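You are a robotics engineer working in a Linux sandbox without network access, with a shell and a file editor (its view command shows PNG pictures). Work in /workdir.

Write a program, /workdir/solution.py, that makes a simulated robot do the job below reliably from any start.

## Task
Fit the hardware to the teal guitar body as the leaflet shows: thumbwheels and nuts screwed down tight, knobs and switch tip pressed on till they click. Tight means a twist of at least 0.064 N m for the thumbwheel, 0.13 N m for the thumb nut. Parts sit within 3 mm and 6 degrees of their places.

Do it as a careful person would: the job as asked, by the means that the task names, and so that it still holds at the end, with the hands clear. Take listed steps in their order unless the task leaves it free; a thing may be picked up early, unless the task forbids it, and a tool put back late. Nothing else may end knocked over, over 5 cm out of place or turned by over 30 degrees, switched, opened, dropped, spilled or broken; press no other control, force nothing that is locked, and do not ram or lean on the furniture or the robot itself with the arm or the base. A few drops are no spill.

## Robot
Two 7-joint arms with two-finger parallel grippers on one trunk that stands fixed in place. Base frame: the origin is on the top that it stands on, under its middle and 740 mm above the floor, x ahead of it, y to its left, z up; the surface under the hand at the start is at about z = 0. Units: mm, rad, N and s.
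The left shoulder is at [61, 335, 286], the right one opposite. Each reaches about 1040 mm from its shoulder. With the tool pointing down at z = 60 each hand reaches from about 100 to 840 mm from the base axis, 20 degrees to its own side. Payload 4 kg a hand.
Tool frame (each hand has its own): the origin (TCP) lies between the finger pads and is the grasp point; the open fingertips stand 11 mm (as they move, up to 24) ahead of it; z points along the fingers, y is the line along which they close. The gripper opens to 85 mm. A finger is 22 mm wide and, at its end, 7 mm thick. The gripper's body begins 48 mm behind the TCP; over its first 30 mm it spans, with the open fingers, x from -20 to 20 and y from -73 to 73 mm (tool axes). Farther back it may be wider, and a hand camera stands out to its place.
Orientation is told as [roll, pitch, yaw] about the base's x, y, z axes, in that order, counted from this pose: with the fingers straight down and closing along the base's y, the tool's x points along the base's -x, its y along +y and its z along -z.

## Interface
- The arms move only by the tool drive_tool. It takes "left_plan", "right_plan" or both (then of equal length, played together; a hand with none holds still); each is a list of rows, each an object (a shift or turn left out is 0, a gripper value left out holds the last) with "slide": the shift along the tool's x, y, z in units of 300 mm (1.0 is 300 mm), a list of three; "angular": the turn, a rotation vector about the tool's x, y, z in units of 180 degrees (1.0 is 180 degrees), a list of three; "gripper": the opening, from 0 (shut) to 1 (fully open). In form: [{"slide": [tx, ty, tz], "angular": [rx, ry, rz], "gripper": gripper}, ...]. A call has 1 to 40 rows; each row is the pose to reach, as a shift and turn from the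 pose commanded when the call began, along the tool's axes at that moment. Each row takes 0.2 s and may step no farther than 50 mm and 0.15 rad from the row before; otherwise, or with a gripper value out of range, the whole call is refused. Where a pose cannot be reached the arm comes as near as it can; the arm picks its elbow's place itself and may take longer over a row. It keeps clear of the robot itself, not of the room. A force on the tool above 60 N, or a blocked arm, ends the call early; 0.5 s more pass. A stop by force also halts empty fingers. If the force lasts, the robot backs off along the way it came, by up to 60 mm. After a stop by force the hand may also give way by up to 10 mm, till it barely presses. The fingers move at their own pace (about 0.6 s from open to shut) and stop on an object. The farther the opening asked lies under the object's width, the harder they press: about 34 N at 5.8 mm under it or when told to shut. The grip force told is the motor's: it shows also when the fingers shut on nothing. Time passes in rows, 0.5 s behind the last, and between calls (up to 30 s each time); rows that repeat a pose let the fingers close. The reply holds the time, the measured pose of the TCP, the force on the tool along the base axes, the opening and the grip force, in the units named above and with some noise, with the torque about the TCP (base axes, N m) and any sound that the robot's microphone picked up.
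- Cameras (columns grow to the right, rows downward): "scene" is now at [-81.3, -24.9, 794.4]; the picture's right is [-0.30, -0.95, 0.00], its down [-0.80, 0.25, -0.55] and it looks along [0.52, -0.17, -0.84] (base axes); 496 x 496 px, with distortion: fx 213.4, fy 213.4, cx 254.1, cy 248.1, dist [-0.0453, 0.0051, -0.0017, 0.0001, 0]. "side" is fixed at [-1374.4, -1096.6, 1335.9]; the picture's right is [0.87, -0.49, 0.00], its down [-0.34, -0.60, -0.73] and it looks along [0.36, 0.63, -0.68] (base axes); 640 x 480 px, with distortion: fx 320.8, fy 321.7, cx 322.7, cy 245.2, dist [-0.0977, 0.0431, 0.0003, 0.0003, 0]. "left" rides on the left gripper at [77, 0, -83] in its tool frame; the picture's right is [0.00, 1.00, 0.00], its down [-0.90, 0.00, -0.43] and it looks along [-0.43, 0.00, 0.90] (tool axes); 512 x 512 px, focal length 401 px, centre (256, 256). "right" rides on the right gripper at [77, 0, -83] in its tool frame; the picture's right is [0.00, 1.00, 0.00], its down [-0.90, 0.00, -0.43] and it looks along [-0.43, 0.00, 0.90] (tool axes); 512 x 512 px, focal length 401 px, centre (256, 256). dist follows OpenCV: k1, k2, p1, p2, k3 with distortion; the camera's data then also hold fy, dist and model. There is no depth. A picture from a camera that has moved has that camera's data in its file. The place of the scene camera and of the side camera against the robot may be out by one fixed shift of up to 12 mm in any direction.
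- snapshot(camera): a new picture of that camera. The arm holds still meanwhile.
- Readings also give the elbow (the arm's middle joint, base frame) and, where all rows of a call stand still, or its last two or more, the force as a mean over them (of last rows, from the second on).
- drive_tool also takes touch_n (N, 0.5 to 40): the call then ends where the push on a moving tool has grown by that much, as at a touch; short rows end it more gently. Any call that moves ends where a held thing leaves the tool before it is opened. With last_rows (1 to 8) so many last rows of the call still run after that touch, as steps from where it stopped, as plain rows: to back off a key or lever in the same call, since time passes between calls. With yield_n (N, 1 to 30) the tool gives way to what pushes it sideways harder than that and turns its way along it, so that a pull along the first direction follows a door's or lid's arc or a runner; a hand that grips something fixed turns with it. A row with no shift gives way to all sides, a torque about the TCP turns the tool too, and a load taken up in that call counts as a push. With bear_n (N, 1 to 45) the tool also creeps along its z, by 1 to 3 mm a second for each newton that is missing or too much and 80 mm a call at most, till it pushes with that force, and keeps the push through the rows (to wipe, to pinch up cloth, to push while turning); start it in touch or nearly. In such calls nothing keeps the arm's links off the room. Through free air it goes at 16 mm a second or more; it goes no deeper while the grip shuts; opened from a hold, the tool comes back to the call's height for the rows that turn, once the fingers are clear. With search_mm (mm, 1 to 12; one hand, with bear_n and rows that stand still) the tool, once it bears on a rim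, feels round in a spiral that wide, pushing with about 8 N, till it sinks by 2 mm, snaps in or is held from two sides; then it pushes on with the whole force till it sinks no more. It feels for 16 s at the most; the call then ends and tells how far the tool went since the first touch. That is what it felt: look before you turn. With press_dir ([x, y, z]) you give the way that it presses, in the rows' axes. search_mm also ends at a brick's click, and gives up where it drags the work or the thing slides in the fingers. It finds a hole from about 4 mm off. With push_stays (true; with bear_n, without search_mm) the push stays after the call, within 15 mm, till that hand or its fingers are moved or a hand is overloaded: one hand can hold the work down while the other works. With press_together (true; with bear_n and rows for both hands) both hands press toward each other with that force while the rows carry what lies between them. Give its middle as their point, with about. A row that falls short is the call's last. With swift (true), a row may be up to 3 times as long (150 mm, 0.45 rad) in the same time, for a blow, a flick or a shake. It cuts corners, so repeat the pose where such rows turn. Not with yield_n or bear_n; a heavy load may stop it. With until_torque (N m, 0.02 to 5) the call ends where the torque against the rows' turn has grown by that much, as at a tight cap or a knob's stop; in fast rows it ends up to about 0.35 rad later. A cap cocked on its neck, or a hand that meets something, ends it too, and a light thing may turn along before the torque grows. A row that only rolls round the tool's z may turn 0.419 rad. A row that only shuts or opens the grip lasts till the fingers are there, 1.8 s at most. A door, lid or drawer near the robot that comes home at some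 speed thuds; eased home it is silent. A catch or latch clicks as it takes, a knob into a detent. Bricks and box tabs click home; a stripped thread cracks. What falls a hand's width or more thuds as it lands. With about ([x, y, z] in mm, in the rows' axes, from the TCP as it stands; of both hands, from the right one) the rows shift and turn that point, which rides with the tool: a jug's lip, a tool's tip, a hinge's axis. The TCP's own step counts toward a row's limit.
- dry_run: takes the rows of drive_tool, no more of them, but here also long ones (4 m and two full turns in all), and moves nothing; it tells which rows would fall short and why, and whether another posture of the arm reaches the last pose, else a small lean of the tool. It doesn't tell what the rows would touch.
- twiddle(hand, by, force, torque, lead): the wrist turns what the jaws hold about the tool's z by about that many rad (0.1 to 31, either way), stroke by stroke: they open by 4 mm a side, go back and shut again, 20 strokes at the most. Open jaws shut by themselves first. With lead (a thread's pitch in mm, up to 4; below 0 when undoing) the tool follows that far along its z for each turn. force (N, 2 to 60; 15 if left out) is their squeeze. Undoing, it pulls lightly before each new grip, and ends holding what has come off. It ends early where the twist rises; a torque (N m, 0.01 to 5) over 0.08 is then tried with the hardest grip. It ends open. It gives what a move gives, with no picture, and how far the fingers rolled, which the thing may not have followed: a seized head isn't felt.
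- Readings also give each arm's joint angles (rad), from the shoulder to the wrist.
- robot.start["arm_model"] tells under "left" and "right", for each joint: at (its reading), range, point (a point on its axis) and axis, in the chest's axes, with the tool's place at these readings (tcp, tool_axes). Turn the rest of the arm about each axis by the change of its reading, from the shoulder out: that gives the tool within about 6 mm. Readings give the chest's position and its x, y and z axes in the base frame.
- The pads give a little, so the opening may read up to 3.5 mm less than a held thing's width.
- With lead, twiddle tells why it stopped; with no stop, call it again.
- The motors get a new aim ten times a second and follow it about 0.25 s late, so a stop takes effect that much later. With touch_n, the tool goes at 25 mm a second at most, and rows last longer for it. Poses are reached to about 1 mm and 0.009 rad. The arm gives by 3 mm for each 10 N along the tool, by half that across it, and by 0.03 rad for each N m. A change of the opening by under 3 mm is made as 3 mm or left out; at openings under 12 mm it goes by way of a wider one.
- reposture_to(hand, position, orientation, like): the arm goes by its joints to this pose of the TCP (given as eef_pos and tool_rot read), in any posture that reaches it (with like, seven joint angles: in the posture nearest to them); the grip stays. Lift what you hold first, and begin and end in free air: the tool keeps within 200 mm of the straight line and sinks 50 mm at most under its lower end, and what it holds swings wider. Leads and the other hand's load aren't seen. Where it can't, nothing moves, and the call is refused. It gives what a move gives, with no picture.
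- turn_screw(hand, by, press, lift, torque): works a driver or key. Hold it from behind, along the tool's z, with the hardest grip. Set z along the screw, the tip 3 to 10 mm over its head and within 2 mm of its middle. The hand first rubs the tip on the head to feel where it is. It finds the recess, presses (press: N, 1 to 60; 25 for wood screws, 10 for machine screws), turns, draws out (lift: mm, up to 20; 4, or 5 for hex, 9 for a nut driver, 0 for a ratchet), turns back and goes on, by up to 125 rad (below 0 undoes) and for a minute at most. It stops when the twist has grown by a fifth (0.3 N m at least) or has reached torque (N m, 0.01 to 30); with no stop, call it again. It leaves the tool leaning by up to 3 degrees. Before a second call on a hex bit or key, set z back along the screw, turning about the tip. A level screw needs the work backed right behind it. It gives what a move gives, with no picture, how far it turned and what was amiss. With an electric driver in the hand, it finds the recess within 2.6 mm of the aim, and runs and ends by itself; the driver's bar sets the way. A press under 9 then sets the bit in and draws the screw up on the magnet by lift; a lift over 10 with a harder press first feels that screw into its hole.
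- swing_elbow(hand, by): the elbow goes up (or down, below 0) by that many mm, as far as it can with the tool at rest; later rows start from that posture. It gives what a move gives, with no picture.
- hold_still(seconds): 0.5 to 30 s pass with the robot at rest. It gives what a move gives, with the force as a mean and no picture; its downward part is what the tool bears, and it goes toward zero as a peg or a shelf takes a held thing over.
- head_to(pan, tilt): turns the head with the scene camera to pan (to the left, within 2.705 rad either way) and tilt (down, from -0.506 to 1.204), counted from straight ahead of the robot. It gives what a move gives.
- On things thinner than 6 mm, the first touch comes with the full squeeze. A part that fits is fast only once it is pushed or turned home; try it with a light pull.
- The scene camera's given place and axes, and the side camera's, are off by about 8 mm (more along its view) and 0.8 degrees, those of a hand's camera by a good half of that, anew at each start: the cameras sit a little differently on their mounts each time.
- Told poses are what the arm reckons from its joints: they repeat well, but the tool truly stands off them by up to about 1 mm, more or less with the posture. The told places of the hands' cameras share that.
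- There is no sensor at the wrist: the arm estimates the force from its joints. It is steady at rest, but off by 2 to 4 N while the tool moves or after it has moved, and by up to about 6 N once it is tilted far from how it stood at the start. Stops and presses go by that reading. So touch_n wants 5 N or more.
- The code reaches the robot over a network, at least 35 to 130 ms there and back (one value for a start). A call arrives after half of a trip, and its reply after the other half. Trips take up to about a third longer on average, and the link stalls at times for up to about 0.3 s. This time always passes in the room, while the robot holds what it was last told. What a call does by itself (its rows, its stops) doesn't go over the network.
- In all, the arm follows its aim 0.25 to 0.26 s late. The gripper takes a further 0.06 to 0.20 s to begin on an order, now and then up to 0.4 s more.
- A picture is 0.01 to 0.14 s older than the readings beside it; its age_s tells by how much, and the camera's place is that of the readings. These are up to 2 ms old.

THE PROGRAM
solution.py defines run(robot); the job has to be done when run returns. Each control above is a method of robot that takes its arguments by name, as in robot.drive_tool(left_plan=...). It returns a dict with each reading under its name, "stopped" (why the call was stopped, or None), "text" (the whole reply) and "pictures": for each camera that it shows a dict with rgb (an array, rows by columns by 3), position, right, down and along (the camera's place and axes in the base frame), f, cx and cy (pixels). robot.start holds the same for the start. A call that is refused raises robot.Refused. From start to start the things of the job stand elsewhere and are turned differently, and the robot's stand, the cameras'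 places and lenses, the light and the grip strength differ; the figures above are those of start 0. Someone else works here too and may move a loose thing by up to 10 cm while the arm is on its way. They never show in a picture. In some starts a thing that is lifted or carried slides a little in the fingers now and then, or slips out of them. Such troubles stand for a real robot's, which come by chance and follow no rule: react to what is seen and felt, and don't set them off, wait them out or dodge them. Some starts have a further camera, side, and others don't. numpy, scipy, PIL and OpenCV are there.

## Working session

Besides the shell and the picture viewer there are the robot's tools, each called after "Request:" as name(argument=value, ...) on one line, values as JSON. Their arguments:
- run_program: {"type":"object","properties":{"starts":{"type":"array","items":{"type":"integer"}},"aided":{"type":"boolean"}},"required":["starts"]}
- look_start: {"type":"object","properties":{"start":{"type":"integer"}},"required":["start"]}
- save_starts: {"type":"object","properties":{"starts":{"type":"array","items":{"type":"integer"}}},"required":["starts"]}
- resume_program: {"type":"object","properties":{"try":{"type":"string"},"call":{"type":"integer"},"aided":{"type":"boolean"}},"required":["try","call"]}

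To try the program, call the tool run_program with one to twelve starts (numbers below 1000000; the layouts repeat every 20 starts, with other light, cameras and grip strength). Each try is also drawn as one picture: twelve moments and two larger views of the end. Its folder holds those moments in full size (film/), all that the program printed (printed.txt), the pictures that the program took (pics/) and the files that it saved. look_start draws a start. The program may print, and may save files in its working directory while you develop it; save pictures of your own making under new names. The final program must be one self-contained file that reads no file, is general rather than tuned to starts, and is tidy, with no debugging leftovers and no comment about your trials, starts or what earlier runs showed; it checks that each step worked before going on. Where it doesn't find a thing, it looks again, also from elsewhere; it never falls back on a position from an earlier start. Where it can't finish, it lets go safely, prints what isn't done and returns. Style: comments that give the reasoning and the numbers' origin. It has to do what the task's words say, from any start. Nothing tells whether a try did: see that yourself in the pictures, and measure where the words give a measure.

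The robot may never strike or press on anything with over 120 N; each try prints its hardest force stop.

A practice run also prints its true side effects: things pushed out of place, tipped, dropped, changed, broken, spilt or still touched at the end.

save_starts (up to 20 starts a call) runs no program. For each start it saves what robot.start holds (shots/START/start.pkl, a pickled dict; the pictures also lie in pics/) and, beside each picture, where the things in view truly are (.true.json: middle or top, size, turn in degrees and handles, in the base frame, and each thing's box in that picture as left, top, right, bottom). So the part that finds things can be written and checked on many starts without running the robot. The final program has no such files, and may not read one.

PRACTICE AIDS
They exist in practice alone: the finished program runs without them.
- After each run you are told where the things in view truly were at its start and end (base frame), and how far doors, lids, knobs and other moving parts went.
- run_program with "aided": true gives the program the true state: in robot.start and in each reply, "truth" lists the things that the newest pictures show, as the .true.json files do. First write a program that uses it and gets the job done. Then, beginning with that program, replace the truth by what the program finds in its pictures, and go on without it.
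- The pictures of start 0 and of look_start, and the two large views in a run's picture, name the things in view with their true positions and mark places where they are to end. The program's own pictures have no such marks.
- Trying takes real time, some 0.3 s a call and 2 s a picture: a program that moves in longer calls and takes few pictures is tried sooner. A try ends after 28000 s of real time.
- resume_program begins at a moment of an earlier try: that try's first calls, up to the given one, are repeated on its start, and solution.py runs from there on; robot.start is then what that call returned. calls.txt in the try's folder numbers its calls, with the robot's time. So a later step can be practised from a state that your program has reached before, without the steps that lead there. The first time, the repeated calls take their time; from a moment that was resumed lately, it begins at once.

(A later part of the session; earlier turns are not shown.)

```bash
cd /workdir; cat src/b_view.py src/c_arm.py
```

```text
# ---------------------------------------------------------------- pictures

CAMERA_TILT = math.atan2(0.43, 0.90)    # with this lean a hand camera looks straight down
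HAND_CAMERA = Pose((77, 0, -83), turn_y(-CAMERA_TILT) @ turn_z(math.pi / 2))    # from the data sheet


class View:
    """One picture with its camera."""

    def __init__(self, picture):
        self.picture = np.array(picture['rgb'], np.uint8)
        u, _, vt = np.linalg.svd(np.array([picture['right'], picture['down'], picture['along']]).T)
        self.camera = self.told = Pose(picture['position'], u @ vt)
        self.focal = np.array([picture['f'], picture.get('fy', picture['f'])])
        self.centre = np.array([picture['cx'], picture['cy']])
        self.dist = picture.get('dist')
        self.usable = np.pad(np.ones(np.subtract(self.picture.shape[:2], 6), np.uint8), 3)
        self.grey = None        # the colour that the mat has in this camera's pictures
        self.tool = None        # the pose of the tool that carried the camera

    @property
    def rgb(self):
        return self.picture.astype(np.float32)

    def remount(self, mount):
        """mount is the shift and the turn by which the camera stands off its told place."""
        self.camera = self.told @ Pose(mount[:3], turn(mount[3:]))
        return self

    def hide(self, corners, margin=0):
        """Leave out what a convex thing with these corners covers, and a margin of so many pixels."""
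        silhouette = cv2.convexHull(self.project(corners).astype(np.int32))
        cv2.fillConvexPoly(self.usable, silhouette, 0)
        cv2.polylines(self.usable, [silhouette], True, 0, 1 + 2 * margin)

    def project(self, points):
        c = self.camera.local(points)
        xy = c[..., :2] / np.maximum(c[..., 2:], 1e-3)
        if self.dist is not None:
            k1, k2, p1, p2, k3 = self.dist
            x, y = np.moveaxis(np.clip(xy, -2, 2), -1, 0)
            r = x * x + y * y
            s = 1 + r * (k1 + r * (k2 + r * k3))
            xy = np.stack([x * s + 2 * p1 * x * y + p2 * (r + 2 * x * x),
                           y * s + 2 * p2 * x * y + p1 * (r + 2 * y * y)], -1)
        return np.clip(self.centre + self.focal * xy, -1e4, 1e4)

    def colours(self, pixels):
        return sample(self.rgb, pixels)

    def shows(self, pixels):
        return sample(self.usable, pixels, cv2.INTER_NEAREST, cv2.BORDER_CONSTANT) > 0

    def tones(self, rgb):
        """Colours against the mat's, as logarithms: how light, how warm (red over blue), how lime."""
        red, green, blue = np.moveaxis(np.log(rgb / self.grey + 0.03), -1, 0)
        return np.stack([green, red - blue, green - (red + blue) / 2], -1)

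    def footprint(self):
        """The piece of the table that it shows, up to 520 mm from the camera."""
        rays = np.array([(x, y, 1) for x in (-0.64, 0.64) for y in (-0.64, 0.6)]) @ self.camera.R.T
        corners = self.camera.p + rays * np.minimum(self.camera.p[2] / np.maximum(-rays[:, 2:], 1e-3), 520)
        return Grid(corners.min(0)[:2], corners.max(0)[:2], 1)

    @functools.lru_cache(maxsize=8)
    def directions(self):
        return directions(self.rgb, 1.3, 1.2)


def directions(picture, blur, grain):
    """The direction of the edge at each pixel, as cosine and sine of its doubled angle.

    Doubling makes dark-to-light and light-to-dark alike. The length is about 1 for any slope steeper
    than grain (levels a pixel), so that black on grey counts like white on grey."""
    picture = cv2.GaussianBlur(picture, (0, 0), blur)
    dx, dy = cv2.Sobel(picture, -1, 1, 0, scale=1 / 8), cv2.Sobel(picture, -1, 0, 1, scale=1 / 8)
    xx, yy, xy = (cv2.transform(a * b, np.ones((1, 3))) for a, b in ((dx, dx), (dy, dy), (dx, dy)))
    return np.dstack([yy - xx, -2 * xy]) / (xx + yy + grain ** 2)[..., None]


def sample(image, pixels, how=cv2.INTER_LINEAR, border=cv2.BORDER_REPLICATE):
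    """The image's values at pixels (..., 2). remap takes only 32767 a side, hence the folding."""
    flat = np.asarray(pixels, np.float32).reshape(-1, 2)
    folded = np.resize(flat, (len(flat) // 256 + 1, 256, 2))
    values = cv2.remap(image, folded, None, how, borderMode=border)
    return values.reshape((-1,) + image.shape[2:])[:len(flat)].reshape(pixels.shape[:-1] + image.shape[2:])


class Grid:
    """Square cells on a level plane; the first index runs along x."""

    def __init__(self, low, high, cell):
        self.low, self.cell = np.array(low, float), cell
        self.xy = np.stack(np.meshgrid(np.arange(low[0], high[0], cell),
                                       np.arange(low[1], high[1], cell), indexing='ij'), -1)
        self.shape = self.xy.shape[:2]

    def at(self, z):
        return np.dstack([self.xy, np.full(self.shape, float(z))])

    def pixels(self, points):
        return ((np.asarray(points)[..., :2] - self.low) / self.cell)[..., ::-1]

    def lookup(self, values, points):
        return sample(values, self.pixels(points), cv2.INTER_NEAREST)

    def fill(self, *polygons):
        mask = np.zeros(self.shape, np.uint8)
        for polygon in polygons:
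            cv2.fillPoly(mask, [np.round(self.pixels(polygon) * 16).astype(np.int32)], 1, shift=4)
        return mask


# ---------------------------------------------------------------- arms

UPPER_ARM, FOREARM, WRIST_TO_TCP = 421.0, 314.0, 309.0    # from robot.start["arm_model"]
SHOULDERS = {'left': np.array([60.0, 330.0, 286.0]), 'right': np.array([60.0, -330.0, 286.0])}
ROW_MM, ROW_RAD = 45.0, 0.135   # a tenth under the limits of one row
FULL_OPEN = 85.0
PAD_HALF = 11.0                 # half a finger's width


def tip_reach(opening):
    """How far the fingertips stand ahead of the TCP: 11 mm when open, on 57 mm parallel links."""
    return math.sqrt(57.0 ** 2 - (opening / 2 - 5.9) ** 2) - 32.8


def hand_balls(width, spare=0.0):
    """The hand as balls (x, y, z, radius) in the tool frame, for all openings from width to width + spare.

    The fingers' balls are points on their edges."""
    tip, opening = tip_reach(width), min(width + spare, FULL_OPEN)
    inner, balls = opening / 2, []
    for side in (-1, 1):
        # A pad is 7 to 8 mm thick; 6.5 mm up its backing makes that 13 mm.
        balls += [(x, side * y, z, 1.0) for x in (-PAD_HALF, 0, PAD_HALF)
                  for y, z in ((width / 2, tip), (inner + 8, tip), (inner + 13, tip - 6.5), (inner + 14, tip - 22))]
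        balls += [(0, side * (inner + 10), tip - 42, 18.0), (0, side * (38 + opening / 6), -52, 23.0)]
    balls += [(0, 0, -70, 30.0), (-34, 0, -103, 30.0), (60, 0, -105, 26.0), (85, 0, -97, 24.0), (52, 0, -160, 34.0)]
    balls += [(0, 0, -z, 47.0) for z in (112, 150, 190, 230, 270, 309)]
    return np.array(balls)


def hand_corners(opening):
    """Convex pieces, in the tool frame, that cover what the hand's camera sees of the hand."""
    tip, inner = tip_reach(opening), opening / 2
    section = ((inner - 1, tip + 2), (inner + 11, tip + 2), (inner + 17, tip - 6), (inner - 1, tip - 60),
               (inner + 45, tip - 38), (inner + 70, tip - 60))
    fingers = [[(x, side * y, z) for x in (-14, 14) for y, z in section] for side in (-1, 1)]
    return fingers + [[(x, y, -46) for x in (0, 22) for y in (-50, 50)]]


def radius_for(shoulder_angle, rise):
    """How far out the wrist is, at this rise over the shoulder, when the upper arm leans out by that angle."""
    drop = UPPER_ARM * math.cos(shoulder_angle) - rise
    return UPPER_ARM * math.sin(shoulder_angle) + math.sqrt(max(FOREARM ** 2 - drop ** 2, 0.0))


def straight(start, goal, step=10.0):
    """Poses along the straight way, both ends included."""
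    distance, angle = start.gap(goal)
    return start.towards(goal, np.linspace(0, 1, 2 + int(max(distance / step, angle / 0.06))))


def paced(path):
    """Cut a finely sampled path into rows that keep within a row's limits and start and end gently."""
    gaps = [a.gap(b) for a, b in zip(path, path[1:])]
    run = np.cumsum([0.0] + [max(d / ROW_MM, a / ROW_RAD) + 1e-9 for d, a in gaps])
    if run[-1] < 0.1:
        return path[-1:]
    middles = np.arange(math.ceil(run[-1]) + 2) + 0.5
    steps = np.minimum(2, np.minimum(middles, middles[::-1]))
    places = np.interp(np.cumsum(steps) * run[-1] / steps.sum(), run, np.arange(len(path)))
    index = np.minimum(places.astype(int), len(path) - 2)
    return [path[i].towards(path[i + 1], [place - i])[0] for i, place in zip(index, places)]


class Arm:
    """One arm with its gripper and camera. aim is the pose from which the next rows count."""

    def __init__(self, robot, name):
        self.robot, self.name = robot, name
        self.side = 1 if name == 'left' else -1
        self.shoulder = SHOULDERS[name]
        self.reply = robot.start
        self.aim = self.pose
        self.mount = np.zeros(6)    # see View.remount
        self.grey = None            # see View.tones
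        self.heard_click = False
        self.parked = False
        self.load = None            # the part in the fingers
        self.held = None            # its pose in the tool's frame
        self.across = 0.0           # its width between the pads
        self.holding = 0.0          # the opening read when it was gripped

    # ---- readings

    def read(self, key):
        return np.array(self.reply[f'{self.name}_{key}'], float)

    @property
    def pose(self):
        axes = Rotation.from_euler('xyz', self.read('tool_rot')).as_matrix() @ np.diag([-1.0, 1.0, -1.0])
        return Pose(self.read('eef_pos'), axes)

    @property
    def width(self):
        return min(float(self.read('gripper_width')), FULL_OPEN)

    @property
    def lift(self):
        """The upward force on the tool. It has an offset, so only its changes count."""
        return self.read('contact_force')[2]

    @property
    def lost_load(self):
        """The fingers are told to shut for as long as they hold, so they close on when a part slips out."""
        return self.load is not None and self.width < self.holding - 3

    def check_load(self):
        if self.lost_load:
            raise Trouble(f'the {self.load.kind.name} has left the fingers')

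    def call(self, control, **arguments):
        """Use one of the robot's controls. Returns why it ended early, or None."""
        try:
            self.reply = getattr(self.robot, control)(**arguments)
        except self.robot.Refused as refusal:
            raise Trouble(f'{control} was refused: {refusal}') from None
        text = self.reply['text']
        self.heard_click |= bool(re.search(r'heard:.*(snap|click)', text))
        log_call(self, control, arguments)  # DEV
        return self.reply['stopped'] or ('a row was out of reach' if 'out of reach' in text else None)

    def look(self):
        self.settle()
        self.check_load()
        view = View(self.robot.snapshot(camera=self.name)['pictures'][self.name]).remount(self.mount)
        view.tool, view.grey = self.pose, self.grey
        for corners in hand_corners(self.width):
            view.hide(view.tool.apply(corners))
        log_view(self, view)  # DEV
        return view

    def would_show(self, poses, points):
        """For each pose of the tool, the share of the points that its camera has in view past the fingers."""
        view = View(self.robot.start['pictures'][self.name])
        view.camera = HAND_CAMERA
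        for corners in hand_corners(self.width):
            view.hide(corners)
        return [view.shows(view.project(pose.local(points))).mean() for pose in poses]

    # ---- moving

    def plan(self, rows, opening=None):
        plan, before = [], np.zeros(3)
        for pose in rows:
            step = self.aim.inverse() @ pose
            angular = Rotation.from_matrix(step.R).as_rotvec()
            # Past half a turn the vector has to grow on instead of flipping over.
            before = min(angular, angular - 2 * math.pi * unit(angular), key=lambda v: np.linalg.norm(v - before))
            row = {'slide': (step.p / 300).tolist(), 'angular': (before / math.pi).tolist()}
            if opening is not None:
                row['gripper'] = min(opening / FULL_OPEN, 1.0)
            plan.append(row)
        return {f'{self.name}_plan': plan}

    def drive(self, rows, opening=None, **options):
        """Play the rows. Returns why they ended early, or None."""
        while rows:
            # Rows are given as turns from the call's first pose; beyond 2.8 rad a new call is begun.
            count = next((k for k, row in enumerate(rows[:40]) if k and self.aim.gap(row)[1] > 2.8), 40)
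            batch, rows = rows[:count], rows[count:]
            stopped = self.call('drive_tool', **self.plan(batch, opening), **options)
            self.aim = batch[-1]
            if stopped or 'bear_n' in options:
                self.settle()
                return stopped
        return None

    def settle(self):
        """Wait till the arm has stopped swaying, and count on from where it stands.

        The arm stays up to 1 mm off what is commanded; counting from the reading takes that out."""
        for _ in range(6):
            before = self.pose
            self.call('hold_still', seconds=0.5)
            if before.gap(self.pose)[0] < 0.12:
                break
        self.aim = self.pose

    def grip(self, opening):
        self.drive([self.aim], opening)

    def slide(self, goal):
        """A short, straight move through free air."""
        stopped = self.drive(paced(straight(self.aim, goal)))
        if stopped:
            raise Trouble(f'the {self.name} arm was stopped: {stopped}')

    def approach(self, goal, rises):
        """Come down over goal in stages, ending at the last of the rises.

        Each stop is off to the side by a steady part and by about 0.3 mm of chance. Going by the
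        mean of all stops takes out the one without chasing the other."""
        for count, rise in enumerate(rises, 2):
            self.slide(goal.shifted(rise * UP))
            self.aim = self.aim.shifted((self.pose.p - self.aim.p) / count)

    def feel(self, *poses, step=1.5):
        """Go slowly through these poses or to the first touch. Returns how far above the last the tool ends."""
        rows = [row for start, goal in zip((self.aim, *poses), poses) for row in straight(start, goal, step)[1:]]
        # The force reading is off by up to 4 N on the move, so 7 N is the lightest sure touch.
        self.drive(rows, touch_n=7)
        return self.pose.p[2] - poses[-1].p[2]

    def push(self, force, **options):
        """Bear straight down."""
        return self.drive([self.aim] * 5, bear_n=force, press_dir=(-self.aim.R[2]).tolist(), **options)

    def ease(self, unloaded):
        """Take the push off, or the hand would jump down on opening. The arm gives 0.3 mm a newton."""
        for _ in range(3):
            if self.lift - unloaded > 3:
                self.drive(straight(self.aim, self.aim.shifted(UP * 0.3 * (self.lift - unloaded - 1)), 3)[1:])
                self.settle()

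    def can_follow(self, rows):
        """Ask the robot. dry_run takes only 40 rows, but long ones, so the rows are thinned out."""
        rows = rows[::-math.ceil(len(rows) / 40)][::-1]
        try:
            text = self.robot.dry_run(**self.plan(rows))['text']
        except self.robot.Refused:
            return False
        if 'every row is in reach' not in text: log('   dry run:', len(rows), re.sub(r'(, \d+)+(, \d+)', r' ..\2', text)[:170].replace('\n', ' / '))  # DEV
        if f' {len(rows)} (row' in text and 'no clear posture' in text:
            raise OutOfReach(f'the {self.name} arm does not reach {rows[-1].p.round()}')
        return 'every row is in reach' in text

    def raise_elbow(self):
        """The arm picks its elbow's place itself. All planning here assumes that it stands up."""
        if abs(self.read('joint angles')[2]) > 0.9 and self.read('joint angles')[1] > 0:
            self.call('swing_elbow', hand=self.name, by=300)
            self.settle()
        _, shoulder, twist, *_ = self.read('joint angles')
        if (abs(twist) > 1.3 or shoulder < -0.1) and self.aim.p[2] > 250:
            # The shoulder has flipped over; the way back leads through the upright upper arm.
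            _, azimuth, _, _, _, roll = self.polar(self.aim)
            goal = self.from_polar([radius_for(0, 330), azimuth, 307, 0, 0, np.clip(roll, -2, 2)])
            angles = Rotation.from_matrix(goal.R @ np.diag([-1.0, 1.0, -1.0])).as_euler('xyz')
            with contextlib.suppress(Trouble):
                self.call('reposture_to', hand=self.name, position=goal.p.tolist(), orientation=angles.tolist(),
                          like=self.joints_for(goal))
                self.settle()

    # ---- a rough model of the arm, for choosing poses and ways

    def elbow_for(self, pose):
        """The wrist's middle, and the elbow's place when it stands straight above the line to it."""
        wrist = pose.p - WRIST_TO_TCP * pose.R[:, 2]
        offset = wrist - self.shoulder
        distance, radius = math.hypot(*offset), max(math.hypot(*offset[:2]), 1e-6)
        cosine = (UPPER_ARM ** 2 + distance ** 2 - FOREARM ** 2) / (2 * UPPER_ARM * distance)
        rise = math.atan2(offset[2], radius) + arccos(cosine)
        return wrist, self.shoulder + UPPER_ARM * np.append(offset[:2] / radius * math.cos(rise), math.sin(rise))

    def joints_for(self, pose):
        """The joint angles for a pose with the elbow up."""
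        wrist, elbow = self.elbow_for(pose)
        azimuth = math.atan2(wrist[1] - self.shoulder[1], wrist[0] - self.shoulder[0])
        out, across, _ = turn_z(azimuth).T
        upper, fore, (x, y, z) = (elbow - self.shoulder) / UPPER_ARM, unit(wrist - elbow), pose.R.T
        twist = math.atan2(z @ across, z @ (fore[2] * out - (fore @ out) * UP))
        return [-self.side * azimuth, math.atan2(upper @ out, upper[2]), 0.0, arccos(upper @ fore),
                self.side * twist, arccos(fore @ z), -self.side * math.atan2(fore @ y, fore @ x)]

    def strain(self, pose):
        """0 for a comfortable pose, more near joint limits and singular postures, infinite beyond."""
        distance = math.hypot(*(pose.p - WRIST_TO_TCP * pose.R[:, 2] - self.shoulder))
        # The elbow's range allows 244 to 735 mm from shoulder to wrist.
        if not 252 < distance < 724:
            return math.inf
        swing, shoulder, _, _, twist, bend, roll = self.joints_for(pose)
        if abs(swing) > 2.4 or shoulder < 0.05 or abs(twist) > 2 or bend > 1.92 or abs(roll) > 2.65:
            return math.inf
        return (max(0.0, 290 - distance) / 60 + max(0.0, distance - 680) / 60 + 8 * max(0.0, 0.22 - shoulder)
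                + 3 * max(0.0, 0.45 - bend) + 0.1 * abs(roll) + 1.5 * max(0.0, abs(roll) - 1.9))

    def polar(self, pose):
        """A pose as the arm sees it: the wrist's radius and azimuth about the shoulder, the TCP's
        height, and the tool's tilt (two values) and roll against the arm's upright plane."""
        offset = pose.p - WRIST_TO_TCP * pose.R[:, 2] - self.shoulder
        azimuth = math.atan2(offset[1], offset[0])
        axes = turn_z(-azimuth) @ pose.R
        across = math.hypot(axes[0, 2], axes[1, 2])
        tilt = np.array([axes[1, 2], -axes[0, 2], 0.0]) * math.atan2(across, -axes[2, 2]) / max(across, 1e-9)
        level = turn(-tilt) @ axes
        roll = math.atan2(level[1, 0], level[0, 0])
        # Of roll's values a turn apart, the one that the last joint has.
        last_joint = -self.side * self.joints_for(pose)[6]
        return np.array([math.hypot(*offset[:2]), azimuth, pose.p[2], *tilt[:2], last_joint + wrap(roll - last_joint)])

    def from_polar(self, polar):
        radius, azimuth, z, tilt_x, tilt_y, roll = polar
        axes = turn_z(azimuth) @ turn([tilt_x, tilt_y, 0.0]) @ tool_axes(roll)
        p = self.shoulder + turn_z(azimuth)[:, 0] * radius + WRIST_TO_TCP * axes[:, 2]
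        return Pose([p[0], p[1], z], axes)

    def raised(self, pose, height):
        """The pose lifted straight up towards this height, as far as the arm goes with ease."""
        while pose.p[2] < height - 0.1:
            higher = pose.shifted(UP * min(20, height - pose.p[2]))
            if self.strain(higher) > max(self.strain(pose) + 0.5, 1.5):
                break
            pose = higher
        return pose

    def crossings(self, leave, arrive, height):
        """Paths at this height from one pose to another: the straight one, and swings round the shoulder.

        A swing rolls the way that the last joint allows, not the shortest way, and keeps the upper arm
        leaning out, since upright it is singular and may flip over. Its different radii give a choice
        of ways past the mast."""
        def aloft(polar, radius):
            rise = height + WRIST_TO_TCP * math.cos(math.hypot(*polar[3:5])) - self.shoulder[2]
            least = max(radius_for(0.22, rise), math.sqrt(max(265 ** 2 - rise ** 2, 0.0)))
            most = math.sqrt(max(722 ** 2 - rise ** 2, 0.0))
            return np.r_[min(max(radius, least), most), polar[1], height, polar[3:]]

        start, end = self.polar(leave), self.polar(arrive)
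        if np.allclose(leave.p[:2], self.aim.p[:2]):
            last_joint = -self.side * self.read('joint angles')[6]
            start[5] = last_joint + wrap(start[5] - last_joint)
        across = straight(leave, arrive)
        worst = max(self.strain(leave), self.strain(arrive)) + 0.5
        if abs(end[5] - start[5]) + abs(end[1] - start[1]) < 3 and max(map(self.strain, across)) < worst:
            yield across
        fine = [15, 0.03, 15, 0.08, 0.08, 0.1]      # steps of about 15 mm in each of the polar values
        for radii in [(start[0], end[0])] + [(radius, radius) for radius in (end[0], start[0], 450, 350, 550)]:
            corners = [aloft(start, start[0]), aloft(start, radii[0]), aloft(end, radii[1]), aloft(end, end[0])]
            swing = [self.from_polar(polar) for a, b in zip(corners, corners[1:])
                     for polar in np.linspace(a, b, 2 + int(np.abs((b - a) / fine).max()))]
            yield straight(leave, swing[0]) + swing + straight(swing[-1], arrive)

    def balls(self, poses, hand):
        """Hand, forearm and upper arm as balls in the base frame: their centres for each pose, and their radii."""
        wrists, elbows = np.moveaxis([self.elbow_for(pose) for pose in poses], 1, 0)
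        links = [wrists + (elbows - wrists) * k / 4 for k in (1, 2, 3, 4)]
        links += [elbows + (self.shoulder - elbows) * k / 5 for k in (1, 2)]
        hands = np.array([pose.apply(hand[:, :3]) for pose in poses])
        return np.hstack([hands, np.stack(links, 1)]), np.r_[hand[:, 3], np.full(6, 60.0)]

    def hand(self):
        """The hand as it is now, with what it holds, as balls in the tool frame."""
        balls = hand_balls(self.width)
        if self.load is None:
            return balls
        points = self.held.apply(self.load.kind.corners)
        return np.vstack([balls, np.column_stack([points, np.ones(len(points))])])

    def rods(self, pose, elbow):
        wrist = pose.p - WRIST_TO_TCP * pose.R[:, 2]
        return [Rod(self.shoulder, elbow, 60), Rod(elbow, wrist, 60), Rod(wrist, pose.p, 100)]

    def parking(self, azimuth=1.2):
        """A pose out to its own side and above everything."""
        return self.from_polar([470, self.side * azimuth, 330, 0, 0, 0])
```

```bash
cd /workdir; cat src/d_room.py src/e_edges.py src/f_body.py src/g_parts.py
```

```text
# ---------------------------------------------------------------- obstacles

AMPLE = 12.0    # a gap beyond which more room is no gain


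class Rod:
    def __init__(self, start, end, radius):
        self.start, self.span, self.radius = np.array(start, float), np.subtract(end, start), radius

    def gaps(self, centres, radii):
        offset = centres - self.start
        share = np.clip(offset @ self.span / (self.span @ self.span), 0, 1)
        return np.linalg.norm(offset - share[..., None] * self.span, axis=-1) - self.radius - radii


class Prism:
    """A polygon, widened by a margin, that stands on the table and reaches up to top."""

    def __init__(self, polygon, top, margin=0.0):
        self.polygon, self.top, self.margin = np.asarray(polygon, float)[:, :2], top, margin
        self.middle = self.polygon.mean(0)
        self.radius = np.linalg.norm(self.polygon - self.middle, axis=1).max()

    def gaps(self, centres, radii):
        above = np.maximum(centres[..., 2] - self.top, 0)
        level = np.sqrt((centres[..., 0] - self.middle[0]) ** 2 + (centres[..., 1] - self.middle[1]) ** 2) - self.radius
        # Only near balls are worth the exact distance.
        near = np.maximum(level, above) < radii + 30
        if near.any():
            offset = centres[near][:, None, :2] - self.polygon
            edges = np.roll(self.polygon, -1, 0) - self.polygon
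            share = np.clip((offset * edges).sum(-1) / (edges * edges).sum(-1), 0, 1)
            crossed = (offset[..., 1] < 0) != (offset[..., 1] < edges[:, 1])
            crossed &= (offset[..., 0] * edges[:, 1] < offset[..., 1] * edges[:, 0]) == (edges[:, 1] > 0)
            outside = crossed.sum(1) % 2 == 0
            level[near] = np.linalg.norm(offset - share[..., None] * edges, axis=-1).min(1) * outside
        gaps = np.sqrt(np.maximum(level - self.margin, 0) ** 2 + above ** 2) - radii
        # Heights are known well, so whatever passes over the top is as good as clear.
        return np.where(above > radii, np.maximum(gaps, AMPLE), gaps)


def hull(points):
    return cv2.convexHull(np.asarray(points, np.float32)[:, :2].copy())[:, 0].astype(float)


def circle(diameter, x=0.0, y=0.0, corners=24):
    """The polygon whose sides touch the circle."""
    angles, radius = np.arange(corners) * 2 * math.pi / corners, diameter / 2 / math.cos(math.pi / corners)
    return np.stack([x + radius * np.cos(angles), y + radius * np.sin(angles)], 1)


def box(length, width, x=0.0, y=0.0):
    return np.array([(-1, -1), (1, -1), (1, 1), (-1, 1)]) * [length / 2, width / 2] + [x, y]


# The robot's fixed parts, measured in its own pictures: the mast's foot, bracket, pole and head,
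# and each arm's column with the socket box behind it.
ROBOT_FEET = [Prism(circle(104), 50), Prism(box(150, 66, -18), 118)]
ROBOT_FEET += [Prism(polygon, top) for x, y, _ in SHOULDERS.values()
               for polygon, top in ((circle(96, x, y), 335), (box(50, 70, x - 40, y), 130))]
COLUMNS = [Rod(shoulder * [1, 1, 0], shoulder, 48) for shoulder in SHOULDERS.values()]
MAST = [Rod((0, 0, 100), (-170, 0, 700), 25), Rod((-170, 0, 700), (-90, 0, 800), 80)]


# ---------------------------------------------------------------- fitting shapes to edges

class Edges:
    """Points on a thing's edges, each with the edge's direction and the normals of its two faces.

    A smooth edge, as between the facets of a cylinder, shows only where it is the silhouette."""

    def __init__(self, points, tangents, faces, smooth):
        self.points, self.tangents, self.faces, self.smooth = points, tangents, faces, smooth

    def __add__(self, other):
        return Edges(*map(np.concatenate, zip(vars(self).values(), vars(other).values())))

    def __getitem__(self, chosen):
        return Edges(*(values[chosen] for values in vars(self).values()))

    def moved(self, pose):
        return Edges(pose.apply(self.points), self.tangents @ pose.R.T, self.faces @ pose.R.T, self.smooth)

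    def seen_from(self, eye):
        facing = (unit(eye - self.points)[:, None] * self.faces).sum(-1)
        return np.where(self.smooth, facing.prod(1) < 0, facing.max(1) > 0.2)


def join(edges):
    return functools.reduce(Edges.__add__, edges)


def edge(start, end, faces, smooth=False):
    count = math.ceil(np.linalg.norm(end - start) / 3)
    points = start + np.outer((np.arange(count) + 0.5) / count, end - start)
    return Edges(points, np.tile(unit(end - start), (count, 1)), np.tile(faces, (count, 1, 1)), np.full(count, smooth))


def lifted(polygon, z):
    return np.column_stack([polygon, np.full(len(polygon), float(z))])


def rim(polygon, z, face=UP, walled=False):
    """The edge round a counter-clockwise polygon on a level face; walled if the face ends there."""
    corners = lifted(polygon, z)
    return join(edge(a, b, [face, np.cross(unit(b - a), UP) if walled else face])
                for a, b in zip(corners, np.roll(corners, -1, 0)))


def solid(polygon, low, high, rounding=0.0):
    """The edges of an upright prism. A rounded top edge shows halfway round its bend, 0.3 radii in and down."""
    corners = lifted(polygon, low)
    walls = np.cross(unit(np.roll(corners, -1, 0) - corners), UP)
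    uprights = [edge(corner, corner + (high - low - rounding) * UP, faces, len(polygon) > 8)
                for corner, faces in zip(corners, zip(walls, np.roll(walls, 1, 0)))]
    top = polygon * (1 - 0.6 * rounding / np.ptp(polygon, axis=0))
    return join([rim(top, high - 0.3 * rounding, UP, True), rim(polygon, low, -UP, True), *uprights])


def contrast(steps):
    return np.linalg.norm(steps, axis=-1)


def trace(view, edges, reach, strength=contrast):
    """Look across each edge, up to reach pixels, for the strongest step in colour.

    Returns which points are in view, the pixels found, the direction searched and the strengths."""
    pixels = view.project(edges.points)
    along = unit(view.project(edges.points + 0.1 * edges.tangents) - pixels)
    across = along[:, ::-1] * [-1, 1]
    shown = view.shows(pixels) & edges.seen_from(view.camera.p)
    pixels, along, across = pixels[shown], along[shown], across[shown]
    offsets = np.arange(-reach - 1, reach + 1.1, 0.25)
    lines = pixels[:, None] + offsets[:, None] * across[:, None]
    profile = view.colours(np.array([lines + k * along[:, None] for k in (-1, 0, 1)])).mean(0)
    steps, offsets = strength(profile[:, 8:] - profile[:, :-8]), offsets[4:-4]
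    # Of two edges the nearer is preferred, and a slope at the window's end is no edge.
    peaks = (steps[:, 1:-1] >= steps[:, :-2]) & (steps[:, 1:-1] > steps[:, 2:])
    merit = peaks * steps[:, 1:-1] / (1 + 2 * (offsets[1:-1] / reach) ** 2)
    row, k = np.arange(len(steps)), merit.argmax(1) + 1
    before, best, after = steps[row, k - 1], steps[row, k], steps[row, k + 1]
    fine = np.clip(0.125 * (before - after) / np.minimum(before - 2 * best + after, -1e-6), -0.2, 0.2)
    return shown, pixels + (offsets[k] + fine)[:, None] * across, across, np.maximum(best, 0) * peaks.any(1)


def fit_edges(scene, spread, reaches, strength=contrast):
    """Find the values x for which scene(x), a list of (view, edges), lies on the pictures' edges.

    spread is how far each value may be expected from 0. Returns x and, for each view, the number
    of points in view and how many of them lie on an edge."""
    spread = np.maximum(spread, 1e-6)
    x = np.zeros(len(spread))
    for reach in reaches:
        traced = [trace(view, edges, reach, strength) for view, edges in scene(x)]

        def misses(values):
            return np.concatenate([((view.project(edges.points[shown]) - pixels) * across).sum(1)
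                                   for (view, edges), (shown, pixels, across, _) in zip(scene(values), traced)])

        miss = misses(x)
        slopes = np.stack([misses(x + step) - miss for step in np.diag(spread) * 1e-3], 1) * 1e3
        clear = clearness(np.concatenate([t[3] for t in traced]))
        # Cauchy weights; the fit is linear enough to keep one set of slopes while they settle.
        step = np.zeros(len(x))
        for scale in (reach, reach / 2, reach / 4, reach / 4, reach / 4):
            weights = clear / (scale ** 2 + (miss + slopes @ step) ** 2)
            step = -np.linalg.solve(slopes.T * weights @ slopes + np.eye(len(x)), slopes.T * weights @ miss + x / spread)
        x = x + step * spread
    on_edge = clear * np.exp(-(miss + slopes @ step) ** 2 / 2)
    counts = [len(t[3]) for t in traced]
    return x, np.array(counts), np.array([part.sum() for part in np.split(on_edge, np.cumsum(counts)[:-1])])


def clearness(strength):
    """0 to 1. The pictures' grain makes steps of up to about 8 of 255 levels."""
    return strength ** 4 / (strength ** 4 + 12.0 ** 4)


def nudged(pose, x, axes=np.eye(3)):
    """The pose shifted by x[:3] and turned about its origin by x[3:6], both along these axes."""
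    return Pose(pose.p + axes @ x[:3], turn(axes @ x[3:6]) @ pose.R)


def agreement(view, edges, shifts, most=1000):
    """For each shift, the sum of how well the picture's edges run along these; each counts up to 1."""
    edges = edges[edges.seen_from(view.camera.p)]
    every = 1 + len(edges.points) // most
    points, tangents = edges.points[::every], edges.tangents[::every]
    pixels = view.project(points + shifts[:, None])
    shown = view.shows(pixels)
    if not shown.any():
        return np.zeros(len(shifts))
    dx, dy = unit(view.project(points + 0.1 * tangents) - view.project(points)).T
    alike = (sample(view.directions(), pixels) * np.stack([dx * dx - dy * dy, 2 * dx * dy], -1)).sum(-1)
    return every * (alike * shown).sum(-1)


def locate(views, edges, pose, spread, axes=np.eye(3), x=(0,), y=(0,), z=(0,), roll=(0,), pitch=(0,), yaw=(0,)):
    """Fit a rigid shape to the pictures, starting from the best of all these nudges to its pose.

    Returns the pose and, for each view, a match from 0 to 1: the share of the edges that lie where
    the pose puts them and run its way. What is out of view counts against it beyond half of the shape."""
    shifts, turns = np.array(list(itertools.product(x, y, z)), float), list(itertools.product(roll, pitch, yaw))
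    start = pose
    if len(shifts) * len(turns) > 1:
        turned = [edges.moved(nudged(pose, np.r_[0.0, 0, 0, angles], axes)) for angles in turns]
        scores = np.array([sum(agreement(view, shape, shifts @ axes.T, 150) for view in views) for shape in turned])
        i, j = np.unravel_index(scores.argmax(), scores.shape)
        start = nudged(pose, np.r_[shifts[j], turns[i]], axes)

    def scene(values):
        moved = edges.moved(nudged(start, values, axes))
        return [(view, moved) for view in views]

    values, shown, found = fit_edges(scene, spread, (4, 3, 2, 2))
    along, facing = np.array([(max(0, agreement(view, shape, np.zeros((1, 3)))[0]), shape.seen_from(view.camera.p).sum())
                              for view, shape in scene(values)]).T
    return nudged(start, values, axes), np.sqrt(found * along) / np.maximum(shown, facing / 2 + 1)


def span(reach, step=1.0):
    """Even steps through 0 that reach about so far to each side."""
    count = round(reach / step)
    return np.arange(-count, count + 1) * step


# ---------------------------------------------------------------- the guitar body

# The body's frame: the origin is the middle of the bridge pickup's cavity on the top face, x points
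# to the neck. All sizes were measured in the hand cameras' pictures.
MAT_TOP, BODY_TOP = 2.0, 46.0
OUTLINE = np.array([
    (-187, 0), (-182, 55), (-165, 98), (-135, 132), (-100, 148), (-70, 151), (-35, 141), (5, 119), (35, 107),
    (65, 105), (110, 114), (160, 125), (190, 117), (212, 88), (205, 70), (188, 50), (190, 27), (190, -30),
    (160, -35), (146, -50), (155, -68), (178, -82), (182, -98), (165, -112), (120, -112), (65, -105),
    (30, -111), (-10, -132), (-45, -148), (-80, -152), (-120, -141), (-160, -106), (-181, -58)], float)
CAVITIES = [box(39.3, 71.2), box(39.3, 71.2, 97)]
NECK_POCKET = box(50, 53.7, 153.1)
POCKET_EDGES = rim(NECK_POCKET, 0)[rim(NECK_POCKET, 0).points[:, 0] < 175]     # it is open towards the neck
RECESS_EDGES = rim(CAVITIES[0], 0) + rim(CAVITIES[1], 0) + POCKET_EDGES
POSTS, STUDS = [(-41, -37), (-41, 37)], [(-91, -41), (-91, 41)]
POTS = [(-13, -98), (-63, -116), (-113, -106), (-148, -68)]
PINS, SWITCH = [(52, -72), (112, -75)], (152, 84)
# What stands on the body, as (polygon, foot, top). Shafts show 0.5 mm thinner than they are.
FITTINGS = [(circle(diameter, *at, corners=16), low, high) for places, diameter, low, high in (
    (POSTS, 12, 0, 2), (POSTS, 4.5, 2, 19.5), (STUDS, 5.5, 0, 30), (POTS, 5.3, 2, 13.5),
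    (PINS, 12, 0, 6), (PINS, 3.5, 6, 13.5), ([SWITCH], 11, 0, 6), ([SWITCH], 3, 6, 20)) for at in places]
FITTINGS += [(circle(11, corners=6)[::-1, ::-1] + at, 0, 2) for at in POTS]
LANDMARKS = join([RECESS_EDGES, *(solid(*fitting) for fitting in FITTINGS)])


def wood_to_teal(steps):
    return steps @ [-1.0, 1.0, 1.0]


def spot_body(view, grid, yaws):
    """Match the outline to the picture's teal. Returns the score (about 1 for the body) and the pose."""
    pixels = view.project(grid.at(BODY_TOP))
    red, green, blue = np.moveaxis(view.colours(pixels), -1, 0)
    teal = (green > 1.15 * red + 3) & (blue > 1.03 * red)
    # The varnish mirrors the lamps, so white counts neither for nor against.
    glare = np.minimum(red, blue) > (np.median(green[teal]) if teal.any() else 255)
    evidence = (np.where(teal, 1.0, np.where(glare, 0.0, -1.0)) * view.shows(pixels)).astype(np.float32)
    patch = Grid((-260, -260), (260 + grid.cell / 2,) * 2, grid.cell)
    border = np.ones((int(40 / grid.cell) | 1,) * 2)
    matches = []
    for yaw in yaws:
        outline, *recesses = [polygon @ turn_z(yaw)[:2, :2].T for polygon in [OUTLINE, NECK_POCKET] + CAVITIES]
        inside = patch.fill(outline)
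        template = (1.5 * inside - 0.5 * cv2.dilate(inside, border) - 4.0 * patch.fill(*recesses)) / inside.sum()
        scores = cv2.filter2D(evidence, -1, template.astype(np.float32), borderType=cv2.BORDER_CONSTANT)
        matches.append((scores.max(), upright([*grid.xy.reshape(-1, 2)[scores.argmax()], BODY_TOP], yaw)))
    return max(matches, key=lambda match: match[0])


def respot_body(view, body, reach):
    grid = Grid(body.p[:2] - 260 - reach, body.p[:2] + 260 + reach, 3)
    return spot_body(view, grid, body.yaw + np.radians(np.arange(-30, 31, 2)))


def calibrate(views, body):
    """Fit the camera's mount and the body's pose to the recesses' edges, seen from all round.

    Returns both, and the share of the edges that were found where the fit puts them."""
    def scene(x):
        edges = RECESS_EDGES.moved(nudged(body, x[6:]))
        return [(view.remount(x[:6]), edges) for view in views]

    # An arm that reaches the body in few ways cannot tell its height from the camera's, so that is held tightly.
    body, spread = Pose([*body.p[:2], BODY_TOP], body.R), [6, 6, 8, 0.012, 0.012, 0.012, 10, 10, 0.15, 0, 0, 0.05]
    x, shown, found = fit_edges(scene, spread, (25, 25, 20, 16, 12, 8, 6, 4, 3, 2), wood_to_teal)
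    return x[:6], nudged(body, x[6:]), found.sum() / max(shown.sum(), 1)


def mat_colour(views, body):
    """The mat is the dull, dark ground round the body."""
    around = body.apply(lifted(np.vstack([OUTLINE * 1.12, OUTLINE * 1.2]), MAT_TOP - BODY_TOP))
    colours = np.vstack([view.colours(view.project(around))[view.shows(view.project(around))] for view in views])
    dull = (colours.max(1) < 1.35 * colours.min(1)) & (colours[:, 1] < 140)
    if dull.sum() < 8:
        raise Trouble('the mat round the body is not in view')
    return np.median(colours[dull], 0)


# ---------------------------------------------------------------- the parts

# Bounds on View.tones (light, warm, lime). Steel mirrors the room, so its light varies most.
STEEL = (0.1, -0.15, -0.06), (1.6, 0.25, 0.06)
GOLD = (0.0, 0.7, 0.2), (1.6, 2.2, 0.7)
BLACK = (-1.3, -0.1, -0.05), (0.6, 0.28, 0.06)
MIXED = (-0.2, -0.15, -0.06), (1.6, 0.9, 0.25)      # steel with gold on it
WHITE = (0.7, -0.05, -0.04), (1.5, 0.2, 0.05)
CREAM = (0.6, 0.22, 0.04), (1.4, 0.55, 0.16)
ORANGE = (-0.4, 0.85, -0.15), (1.0, 2.4, 0.45)
MAT = (-0.9, -0.12, -0.04), (0.7, 0.11, 0.04)
WOOD = (-0.4, 0.4, 0.02), (1.0, 0.72, 0.12)


def within(tones, bounds):
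    """1 inside the bounds, falling to 0 outside."""
    beyond = np.maximum(0, np.maximum(bounds[0] - tones, tones - bounds[1]))
    return np.exp(-((beyond / [0.15, 0.08, 0.04]) ** 2).sum(-1))


class Posture:
    """One way for a part to lie: what shows from above, in a level frame under its middle."""

    def __init__(self, kind, polygons, height, period, offset=Pose()):
        self.kind, self.height, self.period = kind, height, period
        self.offset = offset        # the part's own frame
        self.edges = join(rim(polygon, height) for polygon in polygons)
        grid = Grid((-65, -65), (65, 65), 0.5)
        inside = grid.fill(polygons[0])
        self.face = grid.at(height)[cv2.erode(inside - grid.fill(*polygons[1:]), np.ones((5, 5))) > 0][::7]
        self.around = grid.at(0)[cv2.dilate(inside, np.ones((33, 33))) > cv2.dilate(inside, np.ones((29, 29)))][::23]


class Kind:
    """A sort of part. Its frame has the origin under its middle and, once fitted, the body's axes."""

    def __init__(self, name, paint, outline, height, period, seats, entry, low, holes=(), marks=(),
                 rest=0.0, rounding=0.0):
        self.name, self.paint, self.outline, self.height = name, paint, outline, height
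        self.period = period        # the turn after which it looks the same; 0 for a round one
        self.turns = np.array([turn_z(yaw) for yaw in np.arange(0, 6.28, period or math.pi / 12)])
        self.alike = [Pose(R=axes) for axes in self.turns]
        self.seats = [Pose(seat) for seat in seats]     # where it belongs, in the body's frame
        self.entry = entry          # how high over the body it first meets what it slides over or into
        self.low = low              # how far above its underside the fingertips end
        self.rest = rest            # how high above the table it is kept
        self.marks = np.array([mark.mean(0) for mark in marks])     # spots of another colour on its top
        self.radius = np.linalg.norm(outline, axis=1).max()
        self.half = half_x, half_y = np.ptp(outline, axis=0) / 2
        self.corners = np.vstack([lifted(outline, 0), lifted(outline, height)])
        self.blocks = [self.corners]    # its convex pieces
        self.edges = join([solid(outline, 0, height, rounding), *(rim(hole, 0, -UP) for hole in holes),
                           *(rim(polygon, height) for polygon in [*holes, *marks])])
        self.proud = self.edges[self.edges.points[:, 2] + seats[0][2] > -0.1]     # what shows once it is fitted
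        self.standing = Posture(self, [outline, *holes, *marks], height, period)
        self.lying = Posture(self, [box(height, 2 * half_y)], half_x * (2 if period else 1), math.pi,
                             Pose((-height / 2, 0, half_x), turn_y(math.pi / 2)))
        self.inverted = Posture(self, [polygon[::-1] * [1, -1] for polygon in [outline, *holes]], height, period,
                                Pose(UP * height, np.diag([1.0, -1.0, -1.0])))
        # How it may come to rest after a fall, as far as that looks different from afar.
        self.postures = ([self.standing] + [self.lying] * bool(height > 0.8 * half_x)
                         + [self.inverted] * bool(marks or period > math.pi))


def bores(diameter, *places):
    return [circle(diameter, *at, corners=12) for at in places or [(0, 0)]]


POLES = [circle(5, x, y, 8) for x in (-9, 9) for y in range(-25, 26, 10)]
SADDLES = [box(5.4, 8.6, 0, 10.4 * (k - 2.5)) for k in range(6)]
GUARD_OUTLINE = np.array([(-56, 2), (-40, -19), (30, -25), (54, -20), (43, 22), (-54, 22)], float)

WHEEL = Kind('thumbwheel', STEEL, circle(19), 8, 0, [(*at, 2) for at in POSTS], 20, 1.3, bores(5.2))
BRIDGE = Kind('bridge', MIXED, box(14, 88), 9, math.pi, [(-41, 0, 10)], 20, 1.5,
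              bores(5.8, (0, -37), (0, 37)), SADDLES)
SPACER = Kind('spacer', BLACK, circle(16), 8, 0, [(*at, 0) for at in STUDS], 30, 1.6, bores(6.6))
TAILPIECE = Kind('tailpiece', STEEL, box(18, 102), 12, math.pi, [(-91, 0, 8)], 30, 2, bores(6.8, (0, -41), (0, 41)))
NUT = Kind('thumb nut', GOLD, circle(19), 12, 0, [(*at, 20) for at in STUDS], 30, 3, bores(6.2))
BLACK_PICKUP = Kind('bridge pickup', BLACK, box(38, 70), 22, math.pi, [(0, 0, -12)], 0, 13.5, marks=POLES, rounding=3)
SILVER_PICKUP = Kind('neck pickup', STEEL, box(38, 70), 22, math.pi, [(97, 0, -12)], 0, 13.5, marks=POLES, rounding=3)
RING = Kind('pickup ring', CREAM, box(48, 92), 8, math.pi, [(0, 0, 0), (97, 0, 0)], 10, 1.6, [box(39.5, 71.7)])
RING.blocks = [np.vstack([lifted(wall, 0), lifted(wall, 8)]) for side in (-1, 1)
               for wall in (box(4.3, 92, 21.9 * side), box(48, 10.2, 0, 40.9 * side))]
GUARD = Kind('pickguard', WHITE, GUARD_OUTLINE, 3, 2 * math.pi, [(82, -72, 6)], 13.5, -3.5,
             bores(5.3, (-30, 0), (30, -3)), rest=12)
SWITCH_RING = Kind('switch ring', BLACK, circle(33), 3, 0, [(*SWITCH, 0)], 6, -1.9, [circle(13)], rest=12)
TIP = Kind('switch tip', ORANGE, circle(12), 16, 0, [(*SWITCH, 10)], 20, 4, rounding=1)
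TONE_KNOB = Kind('tone knob', BLACK, circle(25), 16, 0, [(*at, 2) for at in POTS[2:]], 13.5, 3, rounding=1)
VOLUME_KNOB = Kind('volume knob', CREAM, circle(25), 16, 0, [(*at, 2) for at in POTS[:2]], 13.5, 3, rounding=1)
TONE_KNOB.edges = TONE_KNOB.proud = TONE_KNOB.edges + rim(circle(22), 16)   # on black, its top's flat shows best
LEAFLET_ORDER = [WHEEL, BRIDGE, SPACER, TAILPIECE, NUT, BLACK_PICKUP, SILVER_PICKUP, RING, GUARD, SWITCH_RING,
                 TIP, TONE_KNOB, VOLUME_KNOB]


# The task asks for 0.064 and 0.13 N m; half as much again covers the noise of the wrist's reading.
TORQUES = {WHEEL: 0.1, NUT: 0.2}
THREADS = {WHEEL: 5.0, NUT: 6.0}    # how far above its seat a part meets its thread
PITCH = 1.0
PRESSED_ON = (TIP, TONE_KNOB, VOLUME_KNOB)
PICKUPS = (BLACK_PICKUP, SILVER_PICKUP)


class Part:
    def __init__(self, kind, pose):
        self.kind, self.pose = kind, pose
        self.ends_known = False     # of a lying part: whether it has been seen which end has the hole,
        self.ends_tried = False     # and whether that has been tried where it is now
        self.tries = 0              # how often it has been screwed or pressed since it was put down
        self.fast = False           # whether it has been screwed tight or has clicked
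        self.home = None            # once it is fitted: which of its kind's seats it has taken,
        self.seat = None            # and its measured pose in the body's frame

    @property
    def middle(self):
        return self.pose.apply(UP * self.kind.height / 2)

    @property
    def lies(self):
        return abs(self.pose.R[2, 2]) < 0.5

    @property
    def inverted(self):
        return self.pose.R[2, 2] <= -0.5

    @property
    def posture(self):
        return self.kind.lying if self.lies else self.kind.inverted if self.inverted else self.kind.standing

    @property
    def stands(self):
        return self.posture is self.kind.standing

    @property
    def needs_both_hands(self):
        """A long part is turned over by passing it from hand to hand, a round one by leaning the hand."""
        return bool(self.kind.period) and not self.stands

    @property
    def frame(self):
        """The level frame on the ground under it. If it lies, x points from its underside to its top."""
        if self.lies:
            return upright(self.middle - UP * self.kind.half[0], math.atan2(self.pose.R[1, 2], self.pose.R[0, 2]))
        return upright(self.middle - UP * self.kind.height / 2, self.pose.yaw)

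    def swap_ends(self):
        self.pose = self.pose @ self.kind.inverted.offset

    def prism(self):
        corners = self.pose.apply(self.kind.corners)
        if self.seat is not None:
            return Prism(hull(corners), self.pose.p[2] - self.seat.p[2] + self.home.p[2] + self.kind.height, 0.7)
        return Prism(hull(corners), corners[:, 2].max() + 2, 2)

    def measure(self, views, edges, reach, rises, floor):
        """Fit its edges to the pictures, up to reach to the side and by these rises from its pose.

        Returns the match. If that is poor the part may lie on something or lean, and that is tried too."""
        frame, radius = self.frame, self.kind.radius
        own, turns = frame.inverse() @ self.pose, bool(self.kind.period or self.lies)
        edges, yaws = edges.moved(own), span(2 * turns) * 1.2 / radius
        level, leaning = [1, 1, 1, 0, 0, 0.05 * turns], [1, 1, 1, 0.04, 0.04, 0.05 * turns]
        pose, match = locate(views, edges, frame, level, frame.R, span(reach), span(reach), rises, yaw=yaws)
        # A step of tilt moves the rim by 1.6 mm; a part caught on one edge leans by up to 0.4 rad.
        half_x, half_y = self.kind.half
        wider = [(level, dict(x=span(9, 1.5), y=span(9, 1.5), z=np.arange(-12, 28, 1.5), yaw=2 * yaws)),
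                 (leaning, dict(x=span(3, 1.5), y=span(3, 1.5), z=span(7.5, 1.5),
                                roll=span(min(8 / half_y, 0.4), 1.6 / half_y), pitch=span(min(8 / half_x, 0.4), 1.6 / half_x)))]
        for spread, ranges in wider:
            if match.mean() < 0.72:
                other, other_match = locate(views, edges, pose, spread, frame.R, **ranges)
                if other_match.mean() > match.mean() + 0.07:
                    log('      wider', pose.local(other.p), Rotation.from_matrix(other.R @ pose.R.T).as_rotvec(degrees=True), match, other_match)  # DEV
                    pose, match = other, other_match
        if pose.p[2] < floor - 2:
            # Nothing sinks into what it rests on: one of two edges that run close together was taken for the other.
            pose, match = locate(views, edges, upright([*pose.p[:2], floor], pose.yaw), np.multiply(level, [1, 1, 0, 0, 0, 1]),
                                 frame.R, span(4, 0.5), span(4, 0.5))
        self.pose = pose @ own
        return match

    def shows_hole(self, view, z):
        """Whether its end at height z is darker in the middle. Light falls off towards the table, so the
        middle is compared with its two level sides."""
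        across = unit(np.cross(self.pose.R[:, 2], UP)) if self.lies else self.pose.R[:, 0]
        along = np.cross(self.pose.R[:, 2], across)
        points = self.pose.apply(UP * z) + span(4, 0.5)[:, None, None] * across + span(1)[:, None] * along
        light = view.colours(view.project(points)).mean((1, 2))
        log('      hole', z, light.round())  # DEV
        return light[4:-4].min() < 0.8 * (light[:2].mean() + light[-2:].mean()) / 2
```

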